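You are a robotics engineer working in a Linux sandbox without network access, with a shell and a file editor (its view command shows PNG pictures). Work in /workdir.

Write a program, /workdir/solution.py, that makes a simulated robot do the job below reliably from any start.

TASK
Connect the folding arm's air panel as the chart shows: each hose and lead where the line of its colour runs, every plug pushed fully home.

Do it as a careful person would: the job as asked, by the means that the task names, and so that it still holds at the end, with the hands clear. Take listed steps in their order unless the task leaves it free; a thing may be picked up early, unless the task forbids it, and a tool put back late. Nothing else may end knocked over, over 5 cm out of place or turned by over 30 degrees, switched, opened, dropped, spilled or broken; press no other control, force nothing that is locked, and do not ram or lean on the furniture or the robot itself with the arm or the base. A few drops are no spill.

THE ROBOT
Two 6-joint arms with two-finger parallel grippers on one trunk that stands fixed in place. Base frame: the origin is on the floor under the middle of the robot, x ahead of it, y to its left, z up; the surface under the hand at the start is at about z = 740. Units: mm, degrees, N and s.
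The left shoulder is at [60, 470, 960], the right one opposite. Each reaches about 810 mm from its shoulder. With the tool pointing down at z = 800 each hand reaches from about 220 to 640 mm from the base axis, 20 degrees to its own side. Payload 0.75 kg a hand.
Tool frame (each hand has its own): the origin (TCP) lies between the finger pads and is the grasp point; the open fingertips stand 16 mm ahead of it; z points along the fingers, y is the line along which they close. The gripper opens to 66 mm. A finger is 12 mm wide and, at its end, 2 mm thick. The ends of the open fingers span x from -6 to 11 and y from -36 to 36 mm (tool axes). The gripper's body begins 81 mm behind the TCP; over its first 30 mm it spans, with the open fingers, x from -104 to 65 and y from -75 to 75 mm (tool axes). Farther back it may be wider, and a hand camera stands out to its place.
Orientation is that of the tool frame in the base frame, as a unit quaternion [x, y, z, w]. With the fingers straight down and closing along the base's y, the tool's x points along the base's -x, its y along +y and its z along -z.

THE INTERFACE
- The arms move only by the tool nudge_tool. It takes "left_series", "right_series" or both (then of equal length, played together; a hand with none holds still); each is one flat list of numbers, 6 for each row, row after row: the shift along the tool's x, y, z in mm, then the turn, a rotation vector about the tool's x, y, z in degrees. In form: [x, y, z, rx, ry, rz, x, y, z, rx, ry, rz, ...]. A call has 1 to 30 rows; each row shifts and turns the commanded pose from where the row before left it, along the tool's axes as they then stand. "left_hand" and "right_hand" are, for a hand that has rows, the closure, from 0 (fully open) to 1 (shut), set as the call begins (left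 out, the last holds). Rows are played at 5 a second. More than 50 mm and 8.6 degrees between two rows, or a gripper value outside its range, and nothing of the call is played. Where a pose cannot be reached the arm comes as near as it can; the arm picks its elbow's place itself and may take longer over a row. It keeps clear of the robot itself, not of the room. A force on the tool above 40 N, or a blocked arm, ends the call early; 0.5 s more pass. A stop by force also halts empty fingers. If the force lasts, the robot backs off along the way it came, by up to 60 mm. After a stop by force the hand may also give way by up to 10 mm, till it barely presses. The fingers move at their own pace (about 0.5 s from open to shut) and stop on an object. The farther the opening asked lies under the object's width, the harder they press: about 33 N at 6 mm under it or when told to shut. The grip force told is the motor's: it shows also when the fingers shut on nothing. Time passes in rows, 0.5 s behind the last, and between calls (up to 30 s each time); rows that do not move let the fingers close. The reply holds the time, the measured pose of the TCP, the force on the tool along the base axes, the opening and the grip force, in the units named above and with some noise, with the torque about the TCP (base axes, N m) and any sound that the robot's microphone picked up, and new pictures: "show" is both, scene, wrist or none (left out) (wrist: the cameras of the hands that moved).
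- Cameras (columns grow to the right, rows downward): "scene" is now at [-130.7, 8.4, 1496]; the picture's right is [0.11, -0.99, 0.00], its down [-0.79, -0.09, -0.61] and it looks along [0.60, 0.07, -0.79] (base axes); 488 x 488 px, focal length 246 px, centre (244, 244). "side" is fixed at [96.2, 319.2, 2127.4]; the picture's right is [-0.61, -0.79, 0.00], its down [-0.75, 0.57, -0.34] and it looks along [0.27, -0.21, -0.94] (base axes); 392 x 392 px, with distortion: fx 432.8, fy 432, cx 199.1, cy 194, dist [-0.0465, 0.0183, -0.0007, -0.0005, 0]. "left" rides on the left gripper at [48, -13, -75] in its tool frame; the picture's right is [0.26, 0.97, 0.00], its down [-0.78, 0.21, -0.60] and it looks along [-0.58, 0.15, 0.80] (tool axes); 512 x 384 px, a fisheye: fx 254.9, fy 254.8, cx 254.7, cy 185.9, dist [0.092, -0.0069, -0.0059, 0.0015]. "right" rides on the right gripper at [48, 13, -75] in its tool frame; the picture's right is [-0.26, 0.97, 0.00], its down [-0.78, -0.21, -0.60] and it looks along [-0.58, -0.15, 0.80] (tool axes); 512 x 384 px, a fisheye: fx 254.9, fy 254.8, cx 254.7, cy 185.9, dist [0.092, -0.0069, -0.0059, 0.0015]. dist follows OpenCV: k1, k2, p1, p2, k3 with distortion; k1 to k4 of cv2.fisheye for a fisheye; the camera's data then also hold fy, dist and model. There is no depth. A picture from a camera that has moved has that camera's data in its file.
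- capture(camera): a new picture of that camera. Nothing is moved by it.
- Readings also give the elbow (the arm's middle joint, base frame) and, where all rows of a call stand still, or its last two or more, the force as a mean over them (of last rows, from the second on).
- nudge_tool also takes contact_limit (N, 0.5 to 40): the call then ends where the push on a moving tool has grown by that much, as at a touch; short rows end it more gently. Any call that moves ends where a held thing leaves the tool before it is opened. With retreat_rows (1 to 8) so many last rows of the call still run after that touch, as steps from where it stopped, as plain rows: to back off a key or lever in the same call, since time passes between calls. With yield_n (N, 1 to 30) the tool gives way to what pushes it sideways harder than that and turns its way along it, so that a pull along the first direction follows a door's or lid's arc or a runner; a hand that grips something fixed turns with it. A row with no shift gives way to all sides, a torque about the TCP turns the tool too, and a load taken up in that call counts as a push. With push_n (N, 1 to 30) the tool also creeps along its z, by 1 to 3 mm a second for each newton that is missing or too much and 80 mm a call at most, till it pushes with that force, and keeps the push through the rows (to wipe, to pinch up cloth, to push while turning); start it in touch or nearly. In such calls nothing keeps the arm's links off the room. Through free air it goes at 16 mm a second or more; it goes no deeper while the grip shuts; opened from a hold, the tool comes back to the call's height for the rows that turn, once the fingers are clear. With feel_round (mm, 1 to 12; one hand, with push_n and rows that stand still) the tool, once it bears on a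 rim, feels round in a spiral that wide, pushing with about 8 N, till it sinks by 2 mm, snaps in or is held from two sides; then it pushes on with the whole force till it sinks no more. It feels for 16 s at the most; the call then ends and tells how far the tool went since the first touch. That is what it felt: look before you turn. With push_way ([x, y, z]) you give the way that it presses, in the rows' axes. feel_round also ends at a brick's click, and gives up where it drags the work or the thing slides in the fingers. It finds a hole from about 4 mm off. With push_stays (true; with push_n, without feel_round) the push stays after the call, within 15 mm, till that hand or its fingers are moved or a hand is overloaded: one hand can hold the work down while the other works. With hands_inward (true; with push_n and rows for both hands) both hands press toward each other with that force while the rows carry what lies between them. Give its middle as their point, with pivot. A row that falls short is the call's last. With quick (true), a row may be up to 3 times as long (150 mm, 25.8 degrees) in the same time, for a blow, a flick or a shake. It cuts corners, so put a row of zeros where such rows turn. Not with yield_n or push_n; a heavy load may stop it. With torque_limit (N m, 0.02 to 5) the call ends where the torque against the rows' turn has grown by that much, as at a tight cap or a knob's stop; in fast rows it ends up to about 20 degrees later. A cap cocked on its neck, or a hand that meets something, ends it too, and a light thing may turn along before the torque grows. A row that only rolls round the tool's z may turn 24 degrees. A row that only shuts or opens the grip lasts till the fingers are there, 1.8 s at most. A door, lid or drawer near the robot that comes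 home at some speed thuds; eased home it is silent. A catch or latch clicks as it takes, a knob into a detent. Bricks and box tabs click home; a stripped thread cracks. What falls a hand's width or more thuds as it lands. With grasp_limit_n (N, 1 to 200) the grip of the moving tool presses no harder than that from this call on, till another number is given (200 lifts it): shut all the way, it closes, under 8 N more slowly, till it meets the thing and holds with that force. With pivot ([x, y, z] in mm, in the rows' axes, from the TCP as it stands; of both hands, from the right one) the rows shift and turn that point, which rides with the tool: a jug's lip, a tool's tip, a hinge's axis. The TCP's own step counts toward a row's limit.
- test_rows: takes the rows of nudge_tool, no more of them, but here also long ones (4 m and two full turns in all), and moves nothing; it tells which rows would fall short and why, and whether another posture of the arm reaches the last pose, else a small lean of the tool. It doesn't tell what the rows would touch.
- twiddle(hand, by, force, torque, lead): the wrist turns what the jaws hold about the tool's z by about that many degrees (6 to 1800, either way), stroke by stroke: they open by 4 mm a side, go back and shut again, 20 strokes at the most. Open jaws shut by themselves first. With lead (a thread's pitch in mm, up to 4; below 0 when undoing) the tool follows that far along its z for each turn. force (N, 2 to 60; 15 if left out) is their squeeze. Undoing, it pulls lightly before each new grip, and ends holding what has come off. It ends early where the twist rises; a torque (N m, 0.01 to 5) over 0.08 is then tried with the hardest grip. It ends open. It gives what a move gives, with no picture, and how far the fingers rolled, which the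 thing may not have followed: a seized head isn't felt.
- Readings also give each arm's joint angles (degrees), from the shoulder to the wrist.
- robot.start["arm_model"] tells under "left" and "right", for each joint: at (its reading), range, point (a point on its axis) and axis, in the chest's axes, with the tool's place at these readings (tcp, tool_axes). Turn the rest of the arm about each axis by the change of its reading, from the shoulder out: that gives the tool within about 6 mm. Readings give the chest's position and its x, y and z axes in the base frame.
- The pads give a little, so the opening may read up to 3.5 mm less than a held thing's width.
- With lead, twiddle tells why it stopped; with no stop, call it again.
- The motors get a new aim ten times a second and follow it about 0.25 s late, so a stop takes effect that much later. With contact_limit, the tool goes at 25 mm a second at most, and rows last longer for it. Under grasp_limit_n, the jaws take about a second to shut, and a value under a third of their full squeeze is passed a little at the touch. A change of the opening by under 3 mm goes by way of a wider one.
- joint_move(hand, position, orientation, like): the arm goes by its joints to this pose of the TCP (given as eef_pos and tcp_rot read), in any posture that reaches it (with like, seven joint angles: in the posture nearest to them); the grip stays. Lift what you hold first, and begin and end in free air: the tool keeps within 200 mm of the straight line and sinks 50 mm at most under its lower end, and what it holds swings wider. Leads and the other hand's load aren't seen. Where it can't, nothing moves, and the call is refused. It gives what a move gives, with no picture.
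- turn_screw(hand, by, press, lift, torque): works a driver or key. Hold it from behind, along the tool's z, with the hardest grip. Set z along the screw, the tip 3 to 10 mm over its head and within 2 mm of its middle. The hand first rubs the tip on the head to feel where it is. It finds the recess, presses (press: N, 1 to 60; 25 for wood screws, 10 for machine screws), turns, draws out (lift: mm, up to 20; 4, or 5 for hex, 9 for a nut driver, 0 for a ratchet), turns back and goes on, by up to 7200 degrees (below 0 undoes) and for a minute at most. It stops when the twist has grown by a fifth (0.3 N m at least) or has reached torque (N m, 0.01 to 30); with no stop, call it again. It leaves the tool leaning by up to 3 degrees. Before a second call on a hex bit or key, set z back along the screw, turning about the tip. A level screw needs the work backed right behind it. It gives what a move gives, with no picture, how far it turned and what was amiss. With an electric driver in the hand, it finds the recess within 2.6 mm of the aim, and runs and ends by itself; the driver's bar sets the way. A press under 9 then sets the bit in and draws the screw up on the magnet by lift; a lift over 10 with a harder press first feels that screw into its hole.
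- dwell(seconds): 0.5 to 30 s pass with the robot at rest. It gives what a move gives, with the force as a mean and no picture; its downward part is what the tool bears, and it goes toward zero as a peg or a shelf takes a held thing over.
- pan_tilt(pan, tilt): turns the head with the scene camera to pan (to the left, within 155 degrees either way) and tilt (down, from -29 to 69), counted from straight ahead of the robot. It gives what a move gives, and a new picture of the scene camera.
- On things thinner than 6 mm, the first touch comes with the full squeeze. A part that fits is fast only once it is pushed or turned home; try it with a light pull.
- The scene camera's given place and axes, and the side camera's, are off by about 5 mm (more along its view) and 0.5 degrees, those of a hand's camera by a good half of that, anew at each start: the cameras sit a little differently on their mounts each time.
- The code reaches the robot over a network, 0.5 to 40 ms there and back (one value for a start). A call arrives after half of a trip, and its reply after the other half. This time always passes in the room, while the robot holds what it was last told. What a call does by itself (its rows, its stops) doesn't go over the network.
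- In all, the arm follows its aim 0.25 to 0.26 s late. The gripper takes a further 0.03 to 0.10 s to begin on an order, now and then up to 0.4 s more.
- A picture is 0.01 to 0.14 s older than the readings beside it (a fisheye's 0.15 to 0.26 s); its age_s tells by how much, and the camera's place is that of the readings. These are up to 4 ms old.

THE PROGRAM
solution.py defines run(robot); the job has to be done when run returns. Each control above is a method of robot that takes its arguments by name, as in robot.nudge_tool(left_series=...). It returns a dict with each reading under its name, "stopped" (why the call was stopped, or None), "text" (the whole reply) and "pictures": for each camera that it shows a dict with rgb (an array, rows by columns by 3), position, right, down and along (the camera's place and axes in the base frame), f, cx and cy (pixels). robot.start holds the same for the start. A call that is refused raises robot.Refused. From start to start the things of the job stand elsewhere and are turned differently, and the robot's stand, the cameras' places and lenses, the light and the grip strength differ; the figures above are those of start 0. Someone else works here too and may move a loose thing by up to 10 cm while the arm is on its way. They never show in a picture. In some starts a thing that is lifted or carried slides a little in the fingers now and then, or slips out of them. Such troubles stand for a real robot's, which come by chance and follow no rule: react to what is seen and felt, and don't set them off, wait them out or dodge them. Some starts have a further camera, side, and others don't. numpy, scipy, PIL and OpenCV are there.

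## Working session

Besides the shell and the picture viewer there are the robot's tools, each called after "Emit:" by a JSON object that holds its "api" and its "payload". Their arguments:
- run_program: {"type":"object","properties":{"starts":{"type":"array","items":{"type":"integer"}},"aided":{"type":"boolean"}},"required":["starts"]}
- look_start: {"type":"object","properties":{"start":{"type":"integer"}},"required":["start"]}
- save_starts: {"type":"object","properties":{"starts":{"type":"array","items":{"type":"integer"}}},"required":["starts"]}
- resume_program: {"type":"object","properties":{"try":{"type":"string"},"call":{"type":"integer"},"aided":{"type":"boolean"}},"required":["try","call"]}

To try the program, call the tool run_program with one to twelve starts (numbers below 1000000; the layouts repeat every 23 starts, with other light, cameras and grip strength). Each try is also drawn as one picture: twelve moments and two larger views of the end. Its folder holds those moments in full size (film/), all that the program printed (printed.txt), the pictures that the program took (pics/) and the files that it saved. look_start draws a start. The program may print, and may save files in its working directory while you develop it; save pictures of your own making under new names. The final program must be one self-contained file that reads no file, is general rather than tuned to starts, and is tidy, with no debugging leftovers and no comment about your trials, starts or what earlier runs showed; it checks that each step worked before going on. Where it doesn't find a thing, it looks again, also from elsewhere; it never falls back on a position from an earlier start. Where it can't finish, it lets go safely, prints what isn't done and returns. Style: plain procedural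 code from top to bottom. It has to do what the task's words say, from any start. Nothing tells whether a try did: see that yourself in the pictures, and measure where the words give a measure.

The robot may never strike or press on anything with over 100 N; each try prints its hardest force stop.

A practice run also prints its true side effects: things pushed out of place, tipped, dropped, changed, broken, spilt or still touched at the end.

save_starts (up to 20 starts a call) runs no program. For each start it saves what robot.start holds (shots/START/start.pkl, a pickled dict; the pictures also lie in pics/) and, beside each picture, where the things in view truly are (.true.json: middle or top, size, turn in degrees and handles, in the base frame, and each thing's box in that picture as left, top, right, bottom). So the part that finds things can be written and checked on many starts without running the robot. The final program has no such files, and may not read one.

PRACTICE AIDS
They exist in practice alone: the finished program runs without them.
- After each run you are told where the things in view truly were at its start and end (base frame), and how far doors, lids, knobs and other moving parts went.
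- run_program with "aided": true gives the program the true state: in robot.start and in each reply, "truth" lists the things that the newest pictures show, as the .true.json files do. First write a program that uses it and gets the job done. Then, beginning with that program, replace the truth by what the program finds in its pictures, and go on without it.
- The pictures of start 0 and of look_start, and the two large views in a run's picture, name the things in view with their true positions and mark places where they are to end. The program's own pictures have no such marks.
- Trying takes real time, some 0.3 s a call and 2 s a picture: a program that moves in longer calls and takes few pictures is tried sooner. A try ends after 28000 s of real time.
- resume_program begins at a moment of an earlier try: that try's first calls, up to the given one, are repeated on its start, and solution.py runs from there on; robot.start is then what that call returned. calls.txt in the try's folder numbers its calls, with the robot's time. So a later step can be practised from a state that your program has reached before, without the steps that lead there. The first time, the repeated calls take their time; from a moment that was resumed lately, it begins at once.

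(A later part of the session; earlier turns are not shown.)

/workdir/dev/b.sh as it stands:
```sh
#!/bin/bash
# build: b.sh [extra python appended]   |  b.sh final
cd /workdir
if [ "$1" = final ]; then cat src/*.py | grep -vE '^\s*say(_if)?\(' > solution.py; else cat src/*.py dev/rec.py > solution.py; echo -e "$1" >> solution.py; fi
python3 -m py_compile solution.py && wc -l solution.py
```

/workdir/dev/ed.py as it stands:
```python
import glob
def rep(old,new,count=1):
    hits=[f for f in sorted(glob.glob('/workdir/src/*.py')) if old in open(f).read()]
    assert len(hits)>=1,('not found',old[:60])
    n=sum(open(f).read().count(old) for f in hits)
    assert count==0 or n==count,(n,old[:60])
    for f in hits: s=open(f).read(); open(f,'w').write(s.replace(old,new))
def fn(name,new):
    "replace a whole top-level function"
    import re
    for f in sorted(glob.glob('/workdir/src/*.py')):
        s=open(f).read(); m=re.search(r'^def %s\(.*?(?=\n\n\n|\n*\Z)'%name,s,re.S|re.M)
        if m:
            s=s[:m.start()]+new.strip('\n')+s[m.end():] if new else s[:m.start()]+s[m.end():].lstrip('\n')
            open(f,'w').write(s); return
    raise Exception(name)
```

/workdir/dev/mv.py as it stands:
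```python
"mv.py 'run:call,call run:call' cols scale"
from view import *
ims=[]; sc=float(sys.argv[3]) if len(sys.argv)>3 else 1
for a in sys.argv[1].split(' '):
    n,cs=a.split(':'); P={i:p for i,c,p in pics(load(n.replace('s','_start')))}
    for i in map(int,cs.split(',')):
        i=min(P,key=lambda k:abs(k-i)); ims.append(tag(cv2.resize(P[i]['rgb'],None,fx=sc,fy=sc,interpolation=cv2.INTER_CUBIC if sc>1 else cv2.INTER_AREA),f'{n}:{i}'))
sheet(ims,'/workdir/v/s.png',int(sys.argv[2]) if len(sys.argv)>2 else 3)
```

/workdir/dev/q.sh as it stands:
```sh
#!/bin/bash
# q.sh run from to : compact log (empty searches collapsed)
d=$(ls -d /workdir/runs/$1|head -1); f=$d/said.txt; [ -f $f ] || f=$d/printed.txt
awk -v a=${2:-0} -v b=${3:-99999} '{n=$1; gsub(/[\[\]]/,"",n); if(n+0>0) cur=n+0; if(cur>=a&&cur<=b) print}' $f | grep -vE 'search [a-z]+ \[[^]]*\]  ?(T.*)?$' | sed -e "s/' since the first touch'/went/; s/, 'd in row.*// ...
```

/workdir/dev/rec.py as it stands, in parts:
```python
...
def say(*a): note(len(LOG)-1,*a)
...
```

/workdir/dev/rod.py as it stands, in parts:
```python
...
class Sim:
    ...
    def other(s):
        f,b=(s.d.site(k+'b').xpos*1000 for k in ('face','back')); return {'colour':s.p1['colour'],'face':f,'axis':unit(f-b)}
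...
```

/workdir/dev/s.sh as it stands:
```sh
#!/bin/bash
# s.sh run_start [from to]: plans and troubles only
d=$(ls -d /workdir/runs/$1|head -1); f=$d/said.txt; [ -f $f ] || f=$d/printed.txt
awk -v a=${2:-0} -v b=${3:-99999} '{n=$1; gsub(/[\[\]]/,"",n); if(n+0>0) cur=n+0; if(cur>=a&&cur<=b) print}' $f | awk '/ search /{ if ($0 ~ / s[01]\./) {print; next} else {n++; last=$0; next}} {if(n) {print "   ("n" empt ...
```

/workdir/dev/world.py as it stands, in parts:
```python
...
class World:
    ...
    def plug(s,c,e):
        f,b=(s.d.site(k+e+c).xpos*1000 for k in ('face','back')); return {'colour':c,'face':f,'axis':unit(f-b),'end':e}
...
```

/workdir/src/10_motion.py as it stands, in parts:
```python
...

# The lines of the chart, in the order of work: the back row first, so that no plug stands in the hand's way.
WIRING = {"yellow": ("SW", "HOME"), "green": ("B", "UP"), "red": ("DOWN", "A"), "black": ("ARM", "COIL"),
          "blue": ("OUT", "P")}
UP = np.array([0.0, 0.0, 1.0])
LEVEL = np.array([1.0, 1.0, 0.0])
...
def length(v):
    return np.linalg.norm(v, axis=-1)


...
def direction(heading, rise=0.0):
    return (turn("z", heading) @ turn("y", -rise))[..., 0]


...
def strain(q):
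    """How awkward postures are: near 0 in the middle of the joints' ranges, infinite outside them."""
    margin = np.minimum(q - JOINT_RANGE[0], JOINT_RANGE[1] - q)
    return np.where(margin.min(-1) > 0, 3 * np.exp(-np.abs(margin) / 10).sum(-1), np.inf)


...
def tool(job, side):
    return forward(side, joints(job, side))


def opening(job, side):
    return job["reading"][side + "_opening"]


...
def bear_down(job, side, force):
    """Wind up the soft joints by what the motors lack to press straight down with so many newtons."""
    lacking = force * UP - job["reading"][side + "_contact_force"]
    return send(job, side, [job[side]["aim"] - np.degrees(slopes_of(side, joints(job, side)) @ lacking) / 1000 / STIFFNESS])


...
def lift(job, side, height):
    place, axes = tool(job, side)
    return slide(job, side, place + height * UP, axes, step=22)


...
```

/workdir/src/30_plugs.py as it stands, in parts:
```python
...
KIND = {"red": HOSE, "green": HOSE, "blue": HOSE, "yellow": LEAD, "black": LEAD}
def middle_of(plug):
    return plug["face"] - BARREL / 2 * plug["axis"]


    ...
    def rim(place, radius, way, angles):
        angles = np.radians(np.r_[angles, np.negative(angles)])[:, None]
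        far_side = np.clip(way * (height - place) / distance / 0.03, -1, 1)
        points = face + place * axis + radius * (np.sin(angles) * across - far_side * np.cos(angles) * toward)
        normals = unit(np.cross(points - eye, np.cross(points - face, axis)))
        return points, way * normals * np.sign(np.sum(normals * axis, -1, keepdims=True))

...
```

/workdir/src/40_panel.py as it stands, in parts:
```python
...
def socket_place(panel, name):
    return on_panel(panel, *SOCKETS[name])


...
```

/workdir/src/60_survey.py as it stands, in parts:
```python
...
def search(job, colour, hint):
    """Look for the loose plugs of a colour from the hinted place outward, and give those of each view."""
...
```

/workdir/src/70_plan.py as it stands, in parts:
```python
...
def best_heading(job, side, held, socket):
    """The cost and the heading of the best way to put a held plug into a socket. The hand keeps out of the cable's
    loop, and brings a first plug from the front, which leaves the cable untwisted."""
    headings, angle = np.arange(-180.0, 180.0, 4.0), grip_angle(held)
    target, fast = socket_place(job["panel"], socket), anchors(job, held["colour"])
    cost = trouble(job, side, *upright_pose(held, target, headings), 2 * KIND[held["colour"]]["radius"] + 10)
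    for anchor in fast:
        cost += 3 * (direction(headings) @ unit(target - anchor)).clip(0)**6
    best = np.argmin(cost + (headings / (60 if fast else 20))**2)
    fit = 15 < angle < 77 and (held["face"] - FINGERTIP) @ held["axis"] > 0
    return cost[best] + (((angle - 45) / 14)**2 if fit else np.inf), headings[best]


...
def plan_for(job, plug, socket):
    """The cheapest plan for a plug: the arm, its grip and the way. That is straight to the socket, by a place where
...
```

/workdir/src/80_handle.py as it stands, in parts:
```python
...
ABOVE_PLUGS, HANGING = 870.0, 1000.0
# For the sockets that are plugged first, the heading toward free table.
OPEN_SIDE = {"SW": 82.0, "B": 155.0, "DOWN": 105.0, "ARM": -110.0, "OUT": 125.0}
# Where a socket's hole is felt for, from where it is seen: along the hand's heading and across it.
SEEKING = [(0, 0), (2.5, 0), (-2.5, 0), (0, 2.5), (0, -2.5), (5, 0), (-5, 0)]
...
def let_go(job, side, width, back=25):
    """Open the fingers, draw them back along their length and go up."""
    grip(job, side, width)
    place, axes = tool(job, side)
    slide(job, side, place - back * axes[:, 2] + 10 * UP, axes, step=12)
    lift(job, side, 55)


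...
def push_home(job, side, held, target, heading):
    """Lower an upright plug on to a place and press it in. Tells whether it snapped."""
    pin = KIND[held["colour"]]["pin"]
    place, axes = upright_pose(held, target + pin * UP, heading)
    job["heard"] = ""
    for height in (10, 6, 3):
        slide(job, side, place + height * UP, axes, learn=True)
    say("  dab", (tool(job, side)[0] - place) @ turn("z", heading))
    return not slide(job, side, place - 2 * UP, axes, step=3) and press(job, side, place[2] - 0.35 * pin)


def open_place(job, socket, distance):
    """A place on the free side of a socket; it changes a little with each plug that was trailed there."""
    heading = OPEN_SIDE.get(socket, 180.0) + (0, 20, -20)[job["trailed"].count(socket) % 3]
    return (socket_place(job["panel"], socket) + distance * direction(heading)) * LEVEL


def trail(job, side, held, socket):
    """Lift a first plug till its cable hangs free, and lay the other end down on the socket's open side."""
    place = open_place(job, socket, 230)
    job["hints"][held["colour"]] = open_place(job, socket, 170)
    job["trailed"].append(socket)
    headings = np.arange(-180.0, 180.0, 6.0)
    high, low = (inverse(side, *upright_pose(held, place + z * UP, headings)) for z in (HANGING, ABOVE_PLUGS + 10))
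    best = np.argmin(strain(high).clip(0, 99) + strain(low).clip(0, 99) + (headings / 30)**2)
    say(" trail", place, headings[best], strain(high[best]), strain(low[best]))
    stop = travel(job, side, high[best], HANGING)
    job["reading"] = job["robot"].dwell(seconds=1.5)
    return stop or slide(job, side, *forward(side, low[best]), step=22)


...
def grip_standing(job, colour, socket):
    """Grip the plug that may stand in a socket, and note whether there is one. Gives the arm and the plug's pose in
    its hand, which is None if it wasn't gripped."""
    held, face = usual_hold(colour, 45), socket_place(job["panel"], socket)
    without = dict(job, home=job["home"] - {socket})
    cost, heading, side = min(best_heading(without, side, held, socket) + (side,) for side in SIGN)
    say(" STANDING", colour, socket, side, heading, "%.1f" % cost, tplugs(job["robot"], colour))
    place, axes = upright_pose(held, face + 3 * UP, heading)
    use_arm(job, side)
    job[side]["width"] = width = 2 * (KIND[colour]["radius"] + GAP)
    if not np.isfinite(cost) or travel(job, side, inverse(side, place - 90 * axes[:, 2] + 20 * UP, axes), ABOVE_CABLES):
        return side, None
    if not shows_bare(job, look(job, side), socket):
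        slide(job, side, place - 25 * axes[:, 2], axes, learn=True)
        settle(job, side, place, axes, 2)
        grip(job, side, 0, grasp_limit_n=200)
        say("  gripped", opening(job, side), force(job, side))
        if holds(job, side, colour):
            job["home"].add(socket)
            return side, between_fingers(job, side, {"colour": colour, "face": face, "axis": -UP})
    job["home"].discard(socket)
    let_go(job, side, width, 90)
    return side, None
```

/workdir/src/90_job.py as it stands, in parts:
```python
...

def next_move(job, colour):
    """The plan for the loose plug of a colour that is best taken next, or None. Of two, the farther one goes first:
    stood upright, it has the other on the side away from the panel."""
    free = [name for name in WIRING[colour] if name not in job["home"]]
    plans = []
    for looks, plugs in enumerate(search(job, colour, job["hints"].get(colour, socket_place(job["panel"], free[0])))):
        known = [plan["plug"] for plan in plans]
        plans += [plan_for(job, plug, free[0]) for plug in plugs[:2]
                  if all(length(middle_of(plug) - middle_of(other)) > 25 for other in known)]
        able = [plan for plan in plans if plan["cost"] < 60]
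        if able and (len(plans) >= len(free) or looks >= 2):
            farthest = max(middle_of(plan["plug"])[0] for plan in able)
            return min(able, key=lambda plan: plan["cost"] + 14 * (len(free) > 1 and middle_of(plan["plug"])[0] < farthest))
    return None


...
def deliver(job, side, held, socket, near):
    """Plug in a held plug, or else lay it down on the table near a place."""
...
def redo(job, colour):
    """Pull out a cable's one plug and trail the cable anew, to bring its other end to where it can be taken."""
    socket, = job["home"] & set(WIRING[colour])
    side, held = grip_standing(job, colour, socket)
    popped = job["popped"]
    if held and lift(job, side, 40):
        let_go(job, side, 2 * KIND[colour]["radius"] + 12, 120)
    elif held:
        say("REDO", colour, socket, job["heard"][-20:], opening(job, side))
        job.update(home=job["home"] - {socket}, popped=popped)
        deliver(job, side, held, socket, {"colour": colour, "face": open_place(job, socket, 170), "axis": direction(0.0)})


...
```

Emit:
{"api": "resume_program", "payload": {"try": "018_start8", "call": 240, "aided": true}}

```text
start 8: the program ran to its end; ended at 432 s after 50 calls; force stops 0; side effects: ap black lead b is still touched; picture: runs/020_start8/film.png
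truly, at the start (base frame, mm): blue hose middle [289.0, 337.0, 743.0]; blue hose plug middle [321.0, 229.0, 747.0], turned -157.0 degrees; blue hose plug middle [363.0, 252.0, 747.0], turned -157.0 degrees; red hose middle [492.0, 395.0, 743.0]; red hose plug middle [443.0, 294.0, 747.0], turned -6.0 degrees; red hose plug middle [489.0, 282.0, 747.0], turned -5.0 degrees; green hose middle [405.0, -305.0, 743.0]; green hose plug middle [321.0, -230.0, 747.0], turned 40.0 degrees; green hose plug middle [360.0, -202.0, 747.0], turned 45.0 degrees; black lead middle [615.0, -334.0, 743.0]; black lead plug middle [564.0, -236.0, 746.0], turned 23.0 degrees; black lead plug middle [610.0, -223.0, 746.0], turned 31.0 degrees; yellow lead middle [589.0, 474.0, 743.0]; yellow lead plug middle [559.0, 367.0, 746.0], turned 134.0 degrees; yellow lead plug middle [607.0, 365.0, 746.0], turned 104.0 degrees
truly, at the end (base frame, mm): blue hose middle [289.0, 337.0, 743.0]; blue hose plug middle [321.0, 229.0, 747.0], turned -157.0 degrees; blue hose plug middle [363.0, 252.0, 747.0], turned -157.0 degrees; red hose middle [534.0, 102.0, 866.0]; red hose plug middle [458.0, 24.0, 796.0], turned 106.0 degrees; red hose plug middle [580.0, 200.0, 796.0], turned -173.0 degrees; green hose middle [551.0, 27.0, 816.0]; green hose plug middle [580.0, 86.0, 796.0], turned -159.0 degrees; green hose plug middle [458.0, -24.0, 797.0], turned 10.0 degrees; black lead middle [640.0, -128.0, 790.0]; black lead plug middle [528.0, -162.0, 747.0], turned 90.0 degrees; black lead plug middle [585.0, -88.0, 816.0], turned 10.0 degrees; yellow lead middle [557.0, 34.0, 819.0]; yellow lead plug middle [579.0, -54.0, 799.0], turned 60.0 degrees; yellow lead plug middle [579.0, 142.0,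 800.0], turned -175.0 degrees; chart middle [792.0, 59.0, 873.0], turned -91.0 degrees
real 129 sim 432.2 1
```

```bash
cd /workdir/dev; ./q.sh 020_start8 0 999 150 | grep -vE "socket|dab|push"; python3 mv.py "020s8:$(grep ' W ' ../runs/020_start8/said.txt | cut -d' ' -f1 | tail -12 | tr '\n' ',' | sed 's/,$//')" 3 0.9
```

```text
1 held along 26.5 perp -8.4 y 1.5 a 52.2 s0.76 o11.7 T611,-223,788/89 Ta52
3 W picked [ 613. -231. 796.] T562,-236,747/90 T611,-223,788/89 [([605.0, -334.0, 757.0], 789.0)]
6 W ('hang', -110, 230, -18) [ 496. -310. 1023.] T539,-374,764/8 T501,-313,1014/1 [([550.0, -367.0, 944.0], 1058.0)]
8 W low [ 496. -308. 908.] T551,-380,758/42 T501,-313,898/1 [([580.0, -377.0, 896.0], 947.0)]
10 W there [575. -93. 841.] T528,-328,752/64 T581,-97,830/1 [([613.0, -201.0, 821.0], 876.0)]
13 W ('hang', -90, 260, 0) [ 575. -356. 1021.] T618,-398,763/17 T580,-358,1012/1 [([640.0, -392.0, 940.0], 1055.0)]
15 W low [ 576. -353. 908.] T631,-401,754/58 T582,-356,899/1 [([673.0, -394.0, 882.0], 945.0)]
17 W there [573. -94. 840.] T489,-314,752/64 T579,-97,828/1 [([595.0, -199.0, 812.0], 873.0)]
20 W ('hang', -90, 260, 40) [ 580. -359. 1022.] T637,-355,763/17 T583,-357,1014/1 [([647.0, -336.0, 941.0], 1057.0)]
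22 W low [ 577. -358. 907.] T649,-351,752/63 T582,-356,898/1 [([677.0, -324.0, 879.0], 944.0)]
25 W there [576. -94. 842.] T416,-218,752/64 T582,-97,830/1 [([563.0, -178.0, 806.0], 874.0)]
28 W ('hang', -90, 260, -50) [ 578. -348. 1022.] T570,-357,761/32 T579,-356,1011/1 [([581.0, -406.0, 930.0], 1054.0)]
30 W low [ 579. -347. 907.] T568,-354,752/63 T580,-356,896/1 [([568.0, -431.0, 862.0], 940.0)]
32 W there [578. -94. 843.] T530,-163,747/90 T585,-97,832/1 [([639.0, -135.0, 801.0], 876.0)]
32 plug in ARM right cost 1.6 0.0
34 held along 26.5 perp -9.2 y 0.3 a 52.4 s0.79 o11.7 T581,-98,842/1
36 held along 26.3 perp -9.6 y 0.5 a 53.3 s0.76 o11.7 T579,-96,823/1
 [43] None {'heard': 'snap'}
45 pull -8 [573.6 -92.5 810. ] F[-3. -3. -8.] False
46 pull -13 [573.6 -92.4 810.1] F[-4. -4. -9.] False
47 pull -17 [573.6 -92.5 810.8] F[ -5. -2. -11.] False
48 pull -21 [573.6 -92.4 811.8] F[ -7. -3. -14.] False
49 pull -25 [574.2 -92.2 814.7] F[ -2. 0. -14.] False
 [50] the arm was blocked; the commanded pose is now the measured one {'heard': 'pop', ' in row 2 (right hand)': 'the arm was blocked; the commanded p
50 pull -28 [579. -84.1 827.7] F[ 3. 3. -1.] True
```

View /workdir/v/s.png

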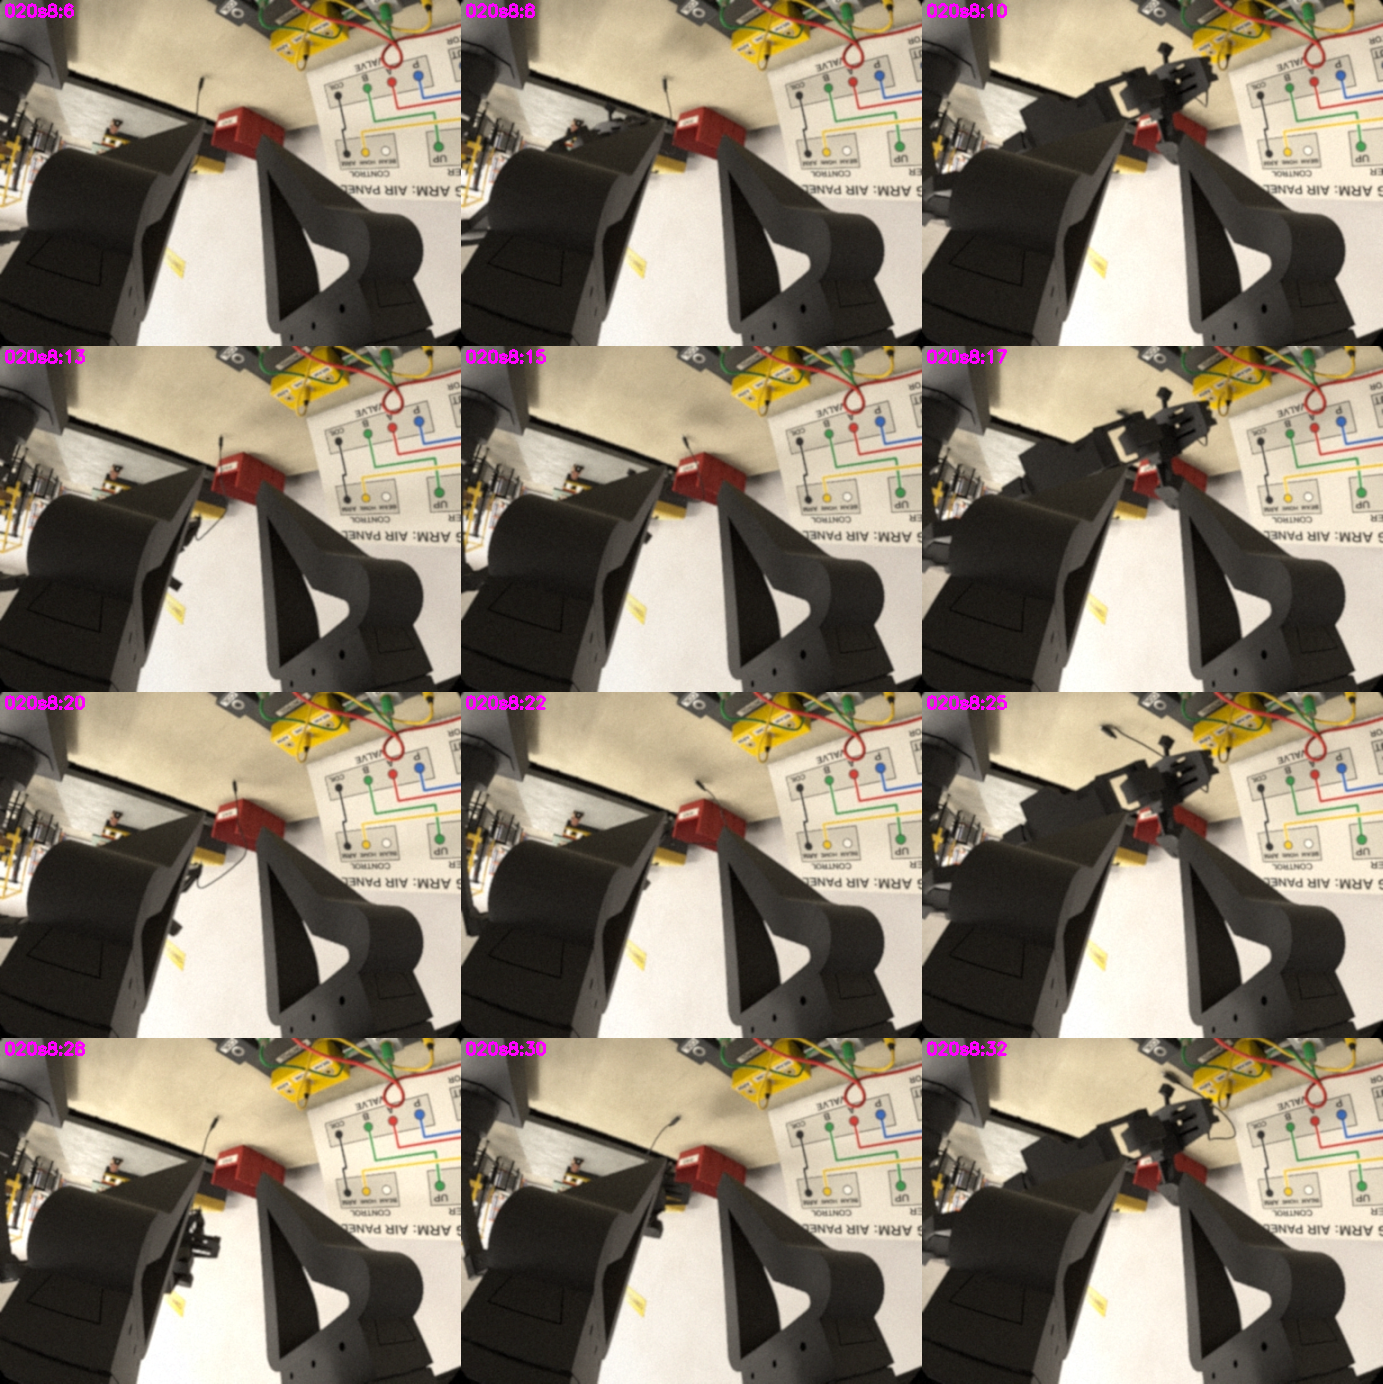

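```bash
cd /workdir/dev; cat > e.py <<'E'
from ed import *
rep('''# The lines of the chart, in the order of work: the back row first, so that no plug stands in the hand's way.
WIRING = {"yellow": ("SW", "HOME"), "green": ("B", "UP"), "red": ("DOWN", "A"), "black": ("ARM", "COIL"),
          "blue": ("OUT", "P")}
''','''# The lines of the chart, in an order of work in which no plug stands in the hand's way.
WIRING = {"yellow": ("SW", "HOME"), "green": ("B", "UP"), "red": ("DOWN", "A"), "black": ("COIL", "ARM"),
          "blue": ("OUT", "P")}
# For each socket, the heading toward free table, and that of a hand from which a cable bends that way.
OPEN_SIDE = {"SW": (82, 10), "HOME": (-100, -10), "B": (160, 100), "UP": (90, 10), "DOWN": (105, 10), "A": (170, 100),
             "COIL": (-100, -10), "ARM": (-90, -10), "OUT": (125, 10), "P": (170, 100)}
''')
rep('''# For the sockets that are plugged first, the heading toward free table.
OPEN_SIDE = {"SW": 82.0, "B": 155.0, "DOWN": 105.0, "ARM": -110.0, "OUT": 125.0}
''','')
rep('''OPEN_SIDE.get(socket, 180.0) + (0, 20, -20)''','''OPEN_SIDE[socket][0] + (0.0, 20.0, -20.0)''')
rep('''strain(low).clip(0, 99) + (headings / 30)**2)''','''strain(low).clip(0, 99) + ((headings - OPEN_SIDE[socket][1]) / 20)**2)''')
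rep('''    loop, and brings a first plug from the front, which leaves the cable untwisted."""''','''    loop, and brings a first plug so that the cable bends toward the socket's open side."""''')
rep('''(headings / (60 if fast else 20))**2)''','''((headings / 60)**2 if fast else ((headings - OPEN_SIDE[socket][1]) / 20)**2))''')
fn('next_move','''
def bends_wrong(plug, other, socket):
    """Whether a first plug, rolled upright, would have the other on the side away from its socket's open side."""
    open_side, heading = OPEN_SIDE[socket]
    return np.cross(plug["axis"], other["face"] - plug["face"])[2] * (open_side - heading) > 0


def next_move(job, colour):
    """The plan for the loose plug of a colour that is best taken next, or None."""
    free = [name for name in WIRING[colour] if name not in job["home"]]
    plans = []
    for looks, plugs in enumerate(search(job, colour, job["hints"].get(colour, socket_place(job["panel"], free[0])))):
        known = [plan["plug"] for plan in plans]
        plans += [plan_for(job, plug, free[0]) for plug in plugs[:2]
                  if all(length(middle_of(plug) - middle_of(other)) > 25 for other in known)]
        able = [plan for plan in plans if plan["cost"] < 60]
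        if able and (len(plans) >= len(free) or looks >= 2):
            return min(able, key=lambda plan: plan["cost"] + 14 * (len(free) - 1) * any(
                bends_wrong(plan["plug"], other["plug"], free[0]) for other in plans))
    return None
''')
fn('press','''
def press(job, side, sound="snap", rim=np.inf):
    """Push harder and harder till a plug snaps home, or pull till it pops out, unless the tool stays above a rim.
    Tells whether that sound came."""
    for force in (9, 13, 16, 19, 22, 25, 28, 31, 33):
        stop = bear_down(job, side, force if sound == "snap" else -force)
        say("   push", force, "%.1f" % (tool(job, side)[0][2] - min(rim, 800)), job["reading"][side + "_contact_force"], job["heard"][-12:])
        if stop or sound in job["heard"] or (force > 14 and tool(job, side)[0][2] > rim):
            break
    bear_down(job, side, 0)
    return sound in job["heard"]
''')
rep('''press(job, side, place[2] - 0.35 * pin)''','''press(job, side, rim=place[2] - 0.35 * pin)''')
rep('''        job["heard"] = ""
        press(job, side, np.inf)
''','''        press(job, side)
''')
rep('''            job["home"].add(socket)
            return side, between''','''            job.update(home=job["home"] | {socket}, heard="")
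            return side, between''')
rep('''    if held and lift(job, side, 40):
        let_go(job, side, 2 * KIND[colour]["radius"] + 12, 120)
    elif held:
        say("REDO", colour, socket, job["heard"][-20:], opening(job, side))
        job.update(home=job["home"] - {socket}, popped=popped)
        deliver(job, side, held, socket, {"colour": colour, "face": open_place(job, socket, 170), "axis": direction(0.0)})
''','''    if held and press(job, side, "pop"):
        say("REDO", colour, socket, job["heard"][-20:], opening(job, side))
        job.update(home=job["home"] - {socket}, popped=popped)
        lift(job, side, 50)
        deliver(job, side, held, socket, {"colour": colour, "face": open_place(job, socket, 170), "axis": direction(0.0)})
    elif held:
        press(job, side)
        let_go(job, side, 2 * KIND[colour]["radius"] + 12, 120)
''')
E
python3 e.py; sed -i 's/|HAUL|slip|CHECK/|REDO|STANDING|CHECK/' s.sh; ./b.sh; cat > r.sh <<'E'
#!/bin/bash
# r.sh run: one-line summaries
for d in $(ls -d /workdir/runs/$1_start* | sort -t t -k3 -n); do f=$d/said.txt; echo "== $(basename $d) $(head -1 $d/printed.txt | cut -c1-90)"
awk '/ PLAN /{ for(i=3;i<=NF;i++) if($i ~ /^[A-Z]+$/ && $(i+2) ~ /left|right/){ w=""; if($0~/ lean /) w="n"; if($0~/ leave /) w="v"; printf " %s:%.0f%s",$i,$(i+1),w; break}} / near  /{printf "(unseen)"} / missed /{printf "(miss)"} / dab /{printf "."} /REDO/{printf " REDO"} /STANDING/{printf " stand"} /limit|blocked/{printf "!"} /left the tool/{printf "(slip)"} /pop.}/{printf "(pop)"} /CHECK/{printf " CHECK%s",($3=="set()"?"":$3)} END{print ""}' $f; done
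E
chmod +x r.sh; ./r.sh 018 | head -4
```

```text
1529 solution.py
== 018_start1 home: ['SW', 'HOME', 'B', 'UP', 'DOWN', 'A', 'ARM', 'COIL', 'OUT', 'P']
 SW:5. HOME:44v HOME:35n....... HOME:10 HOME:4. B:2. UP:4. DOWN:3. A:5. ARM:2. COIL:4. OUT:2. P:2.
== 018_start4 home: ['SW', 'HOME', 'B', 'UP', 'DOWN', 'A', 'ARM', 'COIL', 'OUT', 'P']
 SW:5. HOME:17. B:2. UP:6 UP:7. DOWN:3. A:3. ARM:2. COIL:3. OUT:3!(miss) OUT:2. P:3.
```

Emit:
{"api": "run_program", "payload": {"starts": [2,5,6,7,8,10,15,17,20,22], "aided": true}}

```text
start 2: the program ran to its end; ended at 539 s after 366 calls; force stops 0; side effects: none; picture: runs/021_start2/film.png
truly, at the start (base frame, mm): blue hose middle [364.0, 324.0, 743.0]; blue hose plug middle [286.0, 242.0, 747.0], turned 143.0 degrees; blue hose plug middle [327.0, 217.0, 747.0], turned 144.0 degrees; red hose middle [489.0, 451.0, 743.0]; red hose plug middle [472.0, 339.0, 747.0], turned 11.0 degrees; red hose plug middle [520.0, 342.0, 747.0], turned 13.0 degrees; green hose middle [408.0, -308.0, 743.0]; green hose plug middle [385.0, -197.0, 747.0], turned 4.0 degrees; green hose plug middle [433.0, -198.0, 747.0], turned 9.0 degrees; black lead middle [555.0, -336.0, 743.0]; black lead plug middle [497.0, -242.0, 746.0], turned 27.0 degrees; black lead plug middle [542.0, -226.0, 746.0], turned 35.0 degrees; yellow lead middle [590.0, 432.0, 743.0]; yellow lead plug middle [575.0, 323.0, 746.0], turned 142.0 degrees; yellow lead plug middle [623.0, 327.0, 746.0], turned 112.0 degrees
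truly, at the end (base frame, mm): blue hose middle [513.0, 114.0, 862.0]; blue hose plug middle [458.0, 72.0, 796.0], turned 127.0 degrees; blue hose plug middle [458.0, 150.0, 796.0], turned -165.0 degrees; red hose middle [535.0, 102.0, 870.0]; red hose plug middle [457.0, 24.0, 796.0], turned 126.0 degrees; red hose plug middle [580.0, 200.0, 796.0], turned -165.0 degrees; green hose middle [545.0, 22.0, 815.0]; green hose plug middle [458.0, -24.0, 796.0], turned 96.0 degrees; green hose plug middle [579.0, 86.0, 796.0], turned -69.0 degrees; black lead middle [556.0, -82.0, 830.0]; black lead plug middle [580.0, -97.0, 798.0], turned 125.0 degrees; black lead plug middle [458.0, -88.0, 798.0], turned 0.0 degrees; yellow lead middle [614.0, 43.0, 856.0]; yellow lead plug middle [580.0, -54.0, 798.0], turned 91.0 degrees; yellow lead plug middle [581.0, 143.0, 798.0], turned -168.0 degrees
All ten plugs are home.
real 536 sim 539.1 None

start 5: the program ran to its end; ended at 574 s after 406 calls; force stops 0; side effects: none; picture: runs/021_start5/film.png
truly, at the start (base frame, mm): blue hose middle [394.0, 450.0, 743.0]; blue hose plug middle [408.0, 338.0, 747.0], turned -166.0 degrees; blue hose plug middle [453.0, 354.0, 747.0], turned -166.0 degrees; red hose middle [519.0, 417.0, 743.0]; red hose plug middle [498.0, 306.0, 747.0], turned 9.0 degrees; red hose plug middle [546.0, 307.0, 747.0], turned 10.0 degrees; green hose middle [331.0, -319.0, 743.0]; green hose plug middle [341.0, -206.0, 747.0], turned -13.0 degrees; green hose plug middle [387.0, -221.0, 747.0], turned -8.0 degrees; black lead middle [568.0, -304.0, 743.0]; black lead plug middle [519.0, -205.0, 746.0], turned 21.0 degrees; black lead plug middle [566.0, -193.0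, 746.0], turned 29.0 degrees; yellow lead middle [703.0, 438.0, 743.0]; yellow lead plug middle [644.0, 345.0, 746.0], turned 117.0 degrees; yellow lead plug middle [689.0, 328.0, 746.0], turned 88.0 degrees
truly, at the end (base frame, mm): blue hose middle [513.0, 120.0, 861.0]; blue hose plug middle [458.0, 72.0, 797.0], turned 94.0 degrees; blue hose plug middle [458.0, 150.0, 797.0], turned -176.0 degrees; red hose middle [518.0, 107.0, 852.0]; red hose plug middle [458.0, 24.0, 796.0], turned 111.0 degrees; red hose plug middle [580.0, 200.0, 796.0], turned -175.0 degrees; green hose middle [545.0, 1.0, 833.0]; green hose plug middle [458.0, -24.0, 796.0], turned 103.0 degrees; green hose plug middle [580.0, 86.0, 796.0], turned 112.0 degrees; black lead middle [544.0, -117.0, 809.0]; black lead plug middle [580.0, -96.0, 798.0], turned 127.0 degrees; black lead plug middle [459.0, -88.0, 798.0], turned 1.0 degrees; yellow lead middle [608.0, 46.0, 863.0]; yellow lead plug middle [580.0, -53.0, 798.0], turned 101.0 degrees; yellow lead plug middle [580.0, 143.0, 798.0], turned -165.0 degrees
All ten plugs are home.
real 602 sim 574.0 None

start 6: the program ran to its end; ended at 664 s after 428 calls; force stops 1, the hardest at 40 N; side effects: none; picture: runs/021_start6/film.png
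truly, at the start (base frame, mm): blue hose middle [305.0, 378.0, 743.0]; blue hose plug middle [345.0, 272.0, 747.0], turned -153.0 degrees; blue hose plug middle [385.0, 298.0, 747.0], turned -152.0 degrees; red hose middle [515.0, 416.0, 743.0]; red hose plug middle [476.0, 310.0, 747.0], turned -1.0 degrees; red hose plug middle [523.0, 303.0, 747.0], turned 1.0 degrees; green hose middle [430.0, -358.0, 744.0]; green hose plug middle [387.0, -253.0, 747.0], turned 15.0 degrees; green hose plug middle [430.0, -247.0, 748.0], turned -119.0 degrees; black lead middle [476.0, -338.0, 744.0]; black lead plug middle [533.0, -236.0, 746.0], turned -38.0 degrees; black lead plug middle [554.0, -274.0, 746.0], turned -31.0 degrees; yellow lead middle [599.0, 455.0, 743.0]; yellow lead plug middle [566.0, 350.0, 746.0], turned 132.0 degrees; yellow lead plug middle [614.0, 346.0, 746.0], turned 103.0 degrees; chart middle [795.0, 130.0, 873.0], turned -94.0 degrees
truly, at the end (base frame, mm): blue hose middle [517.0, 114.0, 829.0]; blue hose plug middle [458.0, 72.0, 796.0], turned 108.0 degrees; blue hose plug middle [458.0, 150.0, 796.0], turned -165.0 degrees; red hose middle [513.0, 139.0, 791.0]; red hose plug middle [458.0, 25.0, 796.0], turned 38.0 degrees; red hose plug middle [580.0, 201.0, 797.0], turned -49.0 degrees; green hose middle [548.0, 14.0, 858.0]; green hose plug middle [458.0, -24.0, 796.0], turned 102.0 degrees; green hose plug middle [579.0, 86.0, 796.0], turned -73.0 degrees; black lead middle [520.0, -64.0, 816.0]; black lead plug middle [457.0, -88.0, 799.0], turned 177.0 degrees; black lead plug middle [579.0, -97.0, 799.0], turned 120.0 degrees; yellow lead middle [566.0, 24.0, 809.0]; yellow lead plug middle [580.0, -54.0, 798.0], turned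 71.0 degrees; yellow lead plug middle [580.0, 143.0, 798.0], turned -169.0 degrees
All ten plugs are home.
real 704 sim 663.9 1, the hardest at 40 N

start 7: the program ran to its end; ended at 568 s after 393 calls; force stops 0; side effects: none; picture: runs/021_start7/film.png
truly, at the start (base frame, mm): blue hose middle [360.0, 406.0, 743.0]; blue hose plug middle [340.0, 295.0, 747.0], turned 176.0 degrees; blue hose plug middle [387.0, 296.0, 747.0], turned 179.0 degrees; red hose middle [452.0, 391.0, 743.0]; red hose plug middle [497.0, 287.0, 747.0], turned 41.0 degrees; red hose plug middle [536.0, 316.0, 747.0], turned 41.0 degrees; green hose middle [432.0, -302.0, 743.0]; green hose plug middle [419.0, -189.0, 747.0], turned 0.0 degrees; green hose plug middle [465.0, -195.0, 747.0], turned 4.0 degrees; black lead middle [506.0, -318.0, 743.0]; black lead plug middle [501.0, -209.0, 746.0], turned -4.0 degrees; black lead plug middle [548.0, -214.0, 746.0], turned 89.0 degrees; yellow lead middle [632.0, 437.0, 743.0]; yellow lead plug middle [597.0, 332.0, 746.0], turned 131.0 degrees; yellow lead plug middle [645.0, 328.0, 746.0], turned 102.0 degrees; chart middle [790.0, 167.0, 873.0], turned -95.0 degrees
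truly, at the end (base frame, mm): blue hose middle [508.0, 112.0, 871.0]; blue hose plug middle [457.0, 72.0, 796.0], turned 109.0 degrees; blue hose plug middle [458.0, 150.0, 796.0], turned -173.0 degrees; red hose middle [540.0, 110.0, 808.0]; red hose plug middle [457.0, 24.0, 796.0], turned 97.0 degrees; red hose plug middle [580.0, 200.0, 796.0], turned -168.0 degrees; green hose middle [532.0, 38.0, 803.0]; green hose plug middle [458.0, -24.0, 796.0], turned 101.0 degrees; green hose plug middle [579.0, 86.0, 796.0], turned -119.0 degrees; black lead middle [562.0, -95.0, 821.0]; black lead plug middle [580.0, -97.0, 799.0], turned 127.0 degrees; black lead plug middle [458.0, -88.0, 799.0], turned -2.0 degrees; yellow lead middle [612.0, 43.0, 858.0]; yellow lead plug middle [579.0, -53.0, 799.0], turned 92.0 degrees; yellow lead plug middle [580.0, 143.0, 798.0], turned -178.0 degrees
All ten plugs are home.
real 603 sim 567.9 None

start 8: the program ran to its end; ended at 547 s after 376 calls; force stops 0; side effects: none; picture: runs/021_start8/film.png
truly, at the start (base frame, mm): blue hose middle [289.0, 337.0, 743.0]; blue hose plug middle [321.0, 229.0, 747.0], turned -157.0 degrees; blue hose plug middle [363.0, 252.0, 747.0], turned -157.0 degrees; red hose middle [492.0, 395.0, 743.0]; red hose plug middle [443.0, 294.0, 747.0], turned -6.0 degrees; red hose plug middle [489.0, 282.0, 747.0], turned -5.0 degrees; green hose middle [405.0, -305.0, 743.0]; green hose plug middle [321.0, -230.0, 747.0], turned 40.0 degrees; green hose plug middle [360.0, -202.0, 747.0], turned 45.0 degrees; black lead middle [615.0, -334.0, 743.0]; black lead plug middle [564.0, -236.0, 746.0], turned 23.0 degrees; black lead plug middle [610.0, -223.0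, 746.0], turned 31.0 degrees; yellow lead middle [589.0, 474.0, 743.0]; yellow lead plug middle [559.0, 367.0, 746.0], turned 134.0 degrees; yellow lead plug middle [607.0, 365.0, 746.0], turned 104.0 degrees
truly, at the end (base frame, mm): blue hose middle [513.0, 112.0, 865.0]; blue hose plug middle [458.0, 72.0, 796.0], turned 125.0 degrees; blue hose plug middle [458.0, 150.0, 797.0], turned -168.0 degrees; red hose middle [516.0, 137.0, 817.0]; red hose plug middle [458.0, 24.0, 796.0], turned 116.0 degrees; red hose plug middle [580.0, 200.0, 797.0], turned -169.0 degrees; green hose middle [558.0, 5.0, 857.0]; green hose plug middle [458.0, -23.0, 796.0], turned 100.0 degrees; green hose plug middle [579.0, 86.0, 797.0], turned -16.0 degrees; black lead middle [529.0, -71.0, 897.0]; black lead plug middle [580.0, -96.0, 798.0], turned 123.0 degrees; black lead plug middle [457.0, -88.0, 799.0], turned -1.0 degrees; yellow lead middle [616.0, 40.0, 851.0]; yellow lead plug middle [580.0, -54.0, 798.0], turned 71.0 degrees; yellow lead plug middle [581.0, 143.0, 799.0], turned 178.0 degrees
All ten plugs are home.
real 550 sim 547.4 None

start 10: the program ran to its end; ended at 660 s after 450 calls; force stops 1, the hardest at 40 N; side effects: none; picture: runs/021_start10/film.png
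truly, at the start (base frame, mm): blue hose middle [410.0, 400.0, 743.0]; blue hose plug middle [372.0, 294.0, 747.0], turned 167.0 degrees; blue hose plug middle [420.0, 287.0, 747.0], turned 167.0 degrees; red hose middle [537.0, 423.0, 743.0]; red hose plug middle [502.0, 316.0, 747.0], turned 2.0 degrees; red hose plug middle [550.0, 310.0, 747.0], turned 3.0 degrees; green hose middle [339.0, -285.0, 743.0]; green hose plug middle [375.0, -178.0, 747.0], turned -27.0 degrees; green hose plug middle [416.0, -203.0, 747.0], turned -21.0 degrees; black lead middle [551.0, -309.0, 743.0]; black lead plug middle [512.0, -206.0, 746.0], turned 16.0 degrees; black lead plug middle [559.0, -199.0, 746.0], turned 24.0 degrees; yellow lead middle [676.0, 426.0, 743.0]; yellow lead plug middle [614.0, 335.0, 746.0], turned 115.0 degrees; yellow lead plug middle [659.0, 317.0, 746.0], turned 86.0 degrees
truly, at the end (base frame, mm): blue hose middle [508.0, 115.0, 871.0]; blue hose plug middle [457.0, 72.0, 797.0], turned 128.0 degrees; blue hose plug middle [458.0, 150.0, 797.0], turned -172.0 degrees; red hose middle [511.0, 142.0, 826.0]; red hose plug middle [458.0, 24.0, 796.0], turned 108.0 degrees; red hose plug middle [580.0, 200.0, 797.0], turned -169.0 degrees; green hose middle [531.0, 3.0, 824.0]; green hose plug middle [458.0, -24.0, 797.0], turned 88.0 degrees; green hose plug middle [579.0, 86.0, 797.0], turned 57.0 degrees; black lead middle [543.0, -120.0, 812.0]; black lead plug middle [581.0, -96.0, 798.0], turned 127.0 degrees; black lead plug middle [458.0, -88.0, 800.0], turned -2.0 degrees; yellow lead middle [559.0, 23.0, 801.0]; yellow lead plug middle [579.0, -54.0, 799.0], turned 86.0 degrees; yellow lead plug middle [580.0, 142.0, 799.0],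 turned -171.0 degrees
All ten plugs are home.
real 706 sim 659.5 1, the hardest at 40 N

start 15: the program ran to its end; ended at 1020 s after 697 calls; force stops 0; side effects: none; picture: runs/021_start15/film.png
truly, at the start (base frame, mm): blue hose middle [446.0, 332.0, 743.0]; blue hose plug middle [391.0, 234.0, 747.0], turned 157.0 degrees; blue hose plug middle [437.0, 220.0, 747.0], turned 158.0 degrees; red hose middle [534.0, 366.0, 743.0]; red hose plug middle [493.0, 261.0, 747.0], turned 6.0 degrees; red hose plug middle [540.0, 253.0, 747.0], turned 1.0 degrees; green hose middle [334.0, -360.0, 743.0]; green hose plug middle [271.0, -267.0, 747.0], turned 25.0 degrees; green hose plug middle [316.0, -249.0, 747.0], turned 31.0 degrees; black lead middle [600.0, -438.0, 743.0]; black lead plug middle [554.0, -337.0, 746.0], turned 20.0 degrees; black lead plug middle [601.0, -327.0, 746.0], turned 28.0 degrees; yellow lead middle [580.0, 298.0, 744.0]; yellow lead plug middle [600.0, 189.0, 746.0], turned -157.0 degrees; yellow lead plug middle [644.0, 208.0, 746.0], turned -158.0 degrees
truly, at the end (base frame, mm): blue hose middle [513.0, 18.0, 860.0]; blue hose plug middle [458.0, -28.0, 796.0], turned 124.0 degrees; blue hose plug middle [458.0, 50.0, 796.0], turned -164.0 degrees; red hose middle [562.0, 19.0, 836.0]; red hose plug middle [541.0, 89.0, 761.0], turned 39.0 degrees; red hose plug middle [580.0, 100.0, 796.0], turned 4.0 degrees; green hose middle [531.0, -65.0, 805.0]; green hose plug middle [458.0, -124.0, 796.0], turned 103.0 degrees; green hose plug middle [580.0, -14.0, 796.0], turned -94.0 degrees; black lead middle [529.0, -175.0, 898.0]; black lead plug middle [580.0, -196.0, 798.0], turned 142.0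 degrees; black lead plug middle [457.0, -188.0, 799.0], turned -6.0 degrees; yellow lead middle [570.0, -24.0, 813.0]; yellow lead plug middle [579.0, -153.0, 799.0], turned 156.0 degrees; yellow lead plug middle [580.0, 43.0, 798.0], turned -176.0 degrees
Not done: the red plug in A.
real 1135 sim 1020.3 4

start 17: the program ran to its end; ended at 678 s after 447 calls; force stops 0; side effects: none; picture: runs/021_start17/film.png
truly, at the start (base frame, mm): blue hose middle [273.0, 335.0, 743.0]; blue hose plug middle [313.0, 229.0, 747.0], turned -153.0 degrees; blue hose plug middle [353.0, 255.0, 747.0], turned -152.0 degrees; red hose middle [522.0, 415.0, 743.0]; red hose plug middle [504.0, 304.0, 747.0], turned 10.0 degrees; red hose plug middle [552.0, 306.0, 747.0], turned 12.0 degrees; green hose middle [346.0, -214.0, 743.0]; green hose plug middle [319.0, -105.0, 747.0], turned 6.0 degrees; green hose plug middle [367.0, -103.0, 747.0], turned 11.0 degrees; black lead middle [544.0, -303.0, 743.0]; black lead plug middle [588.0, -202.0, 746.0], turned -28.0 degrees; black lead plug middle [627.0, -230.0, 746.0], turned -20.0 degrees; yellow lead middle [684.0, 415.0, 743.0]; yellow lead plug middle [654.0, 308.0, 746.0], turned 134.0 degrees; yellow lead plug middle [702.0, 305.0, 746.0], turned 104.0 degrees
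truly, at the end (base frame, mm): blue hose middle [514.0, 130.0, 837.0]; blue hose plug middle [458.0, 150.0, 796.0], turned -159.0 degrees; blue hose plug middle [458.0, 72.0, 797.0], turned -103.0 degrees; red hose middle [520.0, 113.0, 877.0]; red hose plug middle [458.0, 24.0, 796.0], turned 123.0 degrees; red hose plug middle [580.0, 200.0, 797.0], turned -172.0 degrees; green hose middle [544.0, 24.0, 813.0]; green hose plug middle [458.0, -24.0, 796.0], turned 95.0 degrees; green hose plug middle [579.0, 86.0, 797.0], turned -68.0 degrees; black lead middle [552.0, -108.0, 815.0]; black lead plug middle [580.0, -97.0, 799.0], turned 124.0 degrees; black lead plug middle [457.0, -88.0, 799.0], turned -11.0 degrees; yellow lead middle [613.0, 45.0, 849.0]; yellow lead plug middle [580.0, -54.0, 798.0], turned 145.0 degrees; yellow lead plug middle [580.0, 143.0, 798.0], turned 178.0 degrees
All ten plugs are home.
real 693 sim 678.2 None

start 20: the program ran to its end; ended at 565 s after 393 calls; force stops 0; side effects: none; picture: runs/021_start20/film.png
truly, at the start (base frame, mm): blue hose middle [357.0, 361.0, 743.0]; blue hose plug middle [305.0, 261.0, 747.0], turned 159.0 degrees; blue hose plug middle [352.0, 249.0, 747.0], turned 160.0 degrees; red hose middle [484.0, 481.0, 743.0]; red hose plug middle [486.0, 368.0, 747.0], turned 21.0 degrees; red hose plug middle [532.0, 379.0, 747.0], turned 22.0 degrees; green hose middle [268.0, -231.0, 743.0]; green hose plug middle [287.0, -120.0, 747.0], turned -18.0 degrees; green hose plug middle [331.0, -138.0, 747.0], turned -13.0 degrees; black lead middle [626.0, -285.0, 743.0]; black lead plug middle [549.0, -205.0, 746.0], turned 39.0 degrees; black lead plug middle [590.0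, -180.0, 746.0], turned 47.0 degrees; yellow lead middle [631.0, 489.0, 743.0]; yellow lead plug middle [597.0, 383.0, 746.0], turned 132.0 degrees; yellow lead plug middle [645.0, 379.0, 746.0], turned 102.0 degrees
truly, at the end (base frame, mm): blue hose middle [506.0, 191.0, 851.0]; blue hose plug middle [458.0, 122.0, 797.0], turned 152.0 degrees; blue hose plug middle [457.0, 200.0, 797.0], turned -166.0 degrees; red hose middle [500.0, 176.0, 840.0]; red hose plug middle [458.0, 74.0, 796.0], turned 107.0 degrees; red hose plug middle [580.0, 250.0, 797.0], turned -169.0 degrees; green hose middle [534.0, 89.0, 803.0]; green hose plug middle [458.0, 26.0, 796.0], turned 80.0 degrees; green hose plug middle [579.0, 136.0, 797.0], turned -91.0 degrees; black lead middle [560.0, -29.0, 832.0]; black lead plug middle [580.0, -47.0, 799.0], turned 123.0 degrees; black lead plug middle [458.0, -38.0, 798.0], turned -8.0 degrees; yellow lead middle [611.0, 94.0, 859.0]; yellow lead plug middle [579.0, -4.0, 799.0], turned 100.0 degrees; yellow lead plug middle [580.0, 193.0, 798.0], turned -164.0 degrees
All ten plugs are home.
real 590 sim 565.1 None

start 22: the program ran to its end; ended at 793 s after 540 calls; force stops 0; side effects: none; picture: runs/021_start22/film.png
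truly, at the start (base frame, mm): blue hose middle [455.0, 315.0, 743.0]; blue hose plug middle [378.0, 232.0, 747.0], turned 143.0 degrees; blue hose plug middle [419.0, 208.0, 747.0], turned 144.0 degrees; red hose middle [572.0, 290.0, 744.0]; red hose plug middle [493.0, 210.0, 747.0], turned 146.0 degrees; red hose plug middle [534.0, 184.0, 747.0], turned 143.0 degrees; green hose middle [323.0, -289.0, 743.0]; green hose plug middle [300.0, -178.0, 747.0], turned 3.0 degrees; green hose plug middle [348.0, -179.0, 747.0], turned 9.0 degrees; black lead middle [697.0, -380.0, 743.0]; black lead plug middle [628.0, -294.0, 746.0], turned 34.0 degrees; black lead plug middle [671.0, -273.0, 746.0], turned 42.0 degrees; yellow lead middle [636.0, 350.0, 743.0]; yellow lead plug middle [592.0, 249.0, 746.0], turned 122.0 degrees; yellow lead plug middle [639.0, 239.0, 746.0], turned 99.0 degrees
truly, at the end (base frame, mm): blue hose middle [513.0, 14.0, 861.0]; blue hose plug middle [458.0, -28.0, 796.0], turned 150.0 degrees; blue hose plug middle [458.0, 50.0, 797.0], turned -174.0 degrees; red hose middle [531.0, 21.0, 822.0]; red hose plug middle [458.0, -76.0, 796.0], turned -108.0 degrees; red hose plug middle [580.0, 100.0, 796.0], turned 9.0 degrees; green hose middle [540.0, -82.0, 820.0]; green hose plug middle [458.0, -124.0, 796.0], turned 96.0 degrees; green hose plug middle [580.0, -15.0, 797.0], turned -33.0 degrees; black lead middle [556.0, -182.0, 830.0]; black lead plug middle [580.0, -197.0, 798.0], turned 119.0 degrees; black lead plug middle [458.0, -188.0, 799.0], turned -16.0 degrees; yellow lead middle [558.0, -36.0, 811.0]; yellow lead plug middle [580.0, -154.0, 798.0], turned -99.0 degrees; yellow lead plug middle [580.0, 43.0, 798.0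], turned -171.0 degrees
All ten plugs are home.
real 883 sim 793.0 None
```

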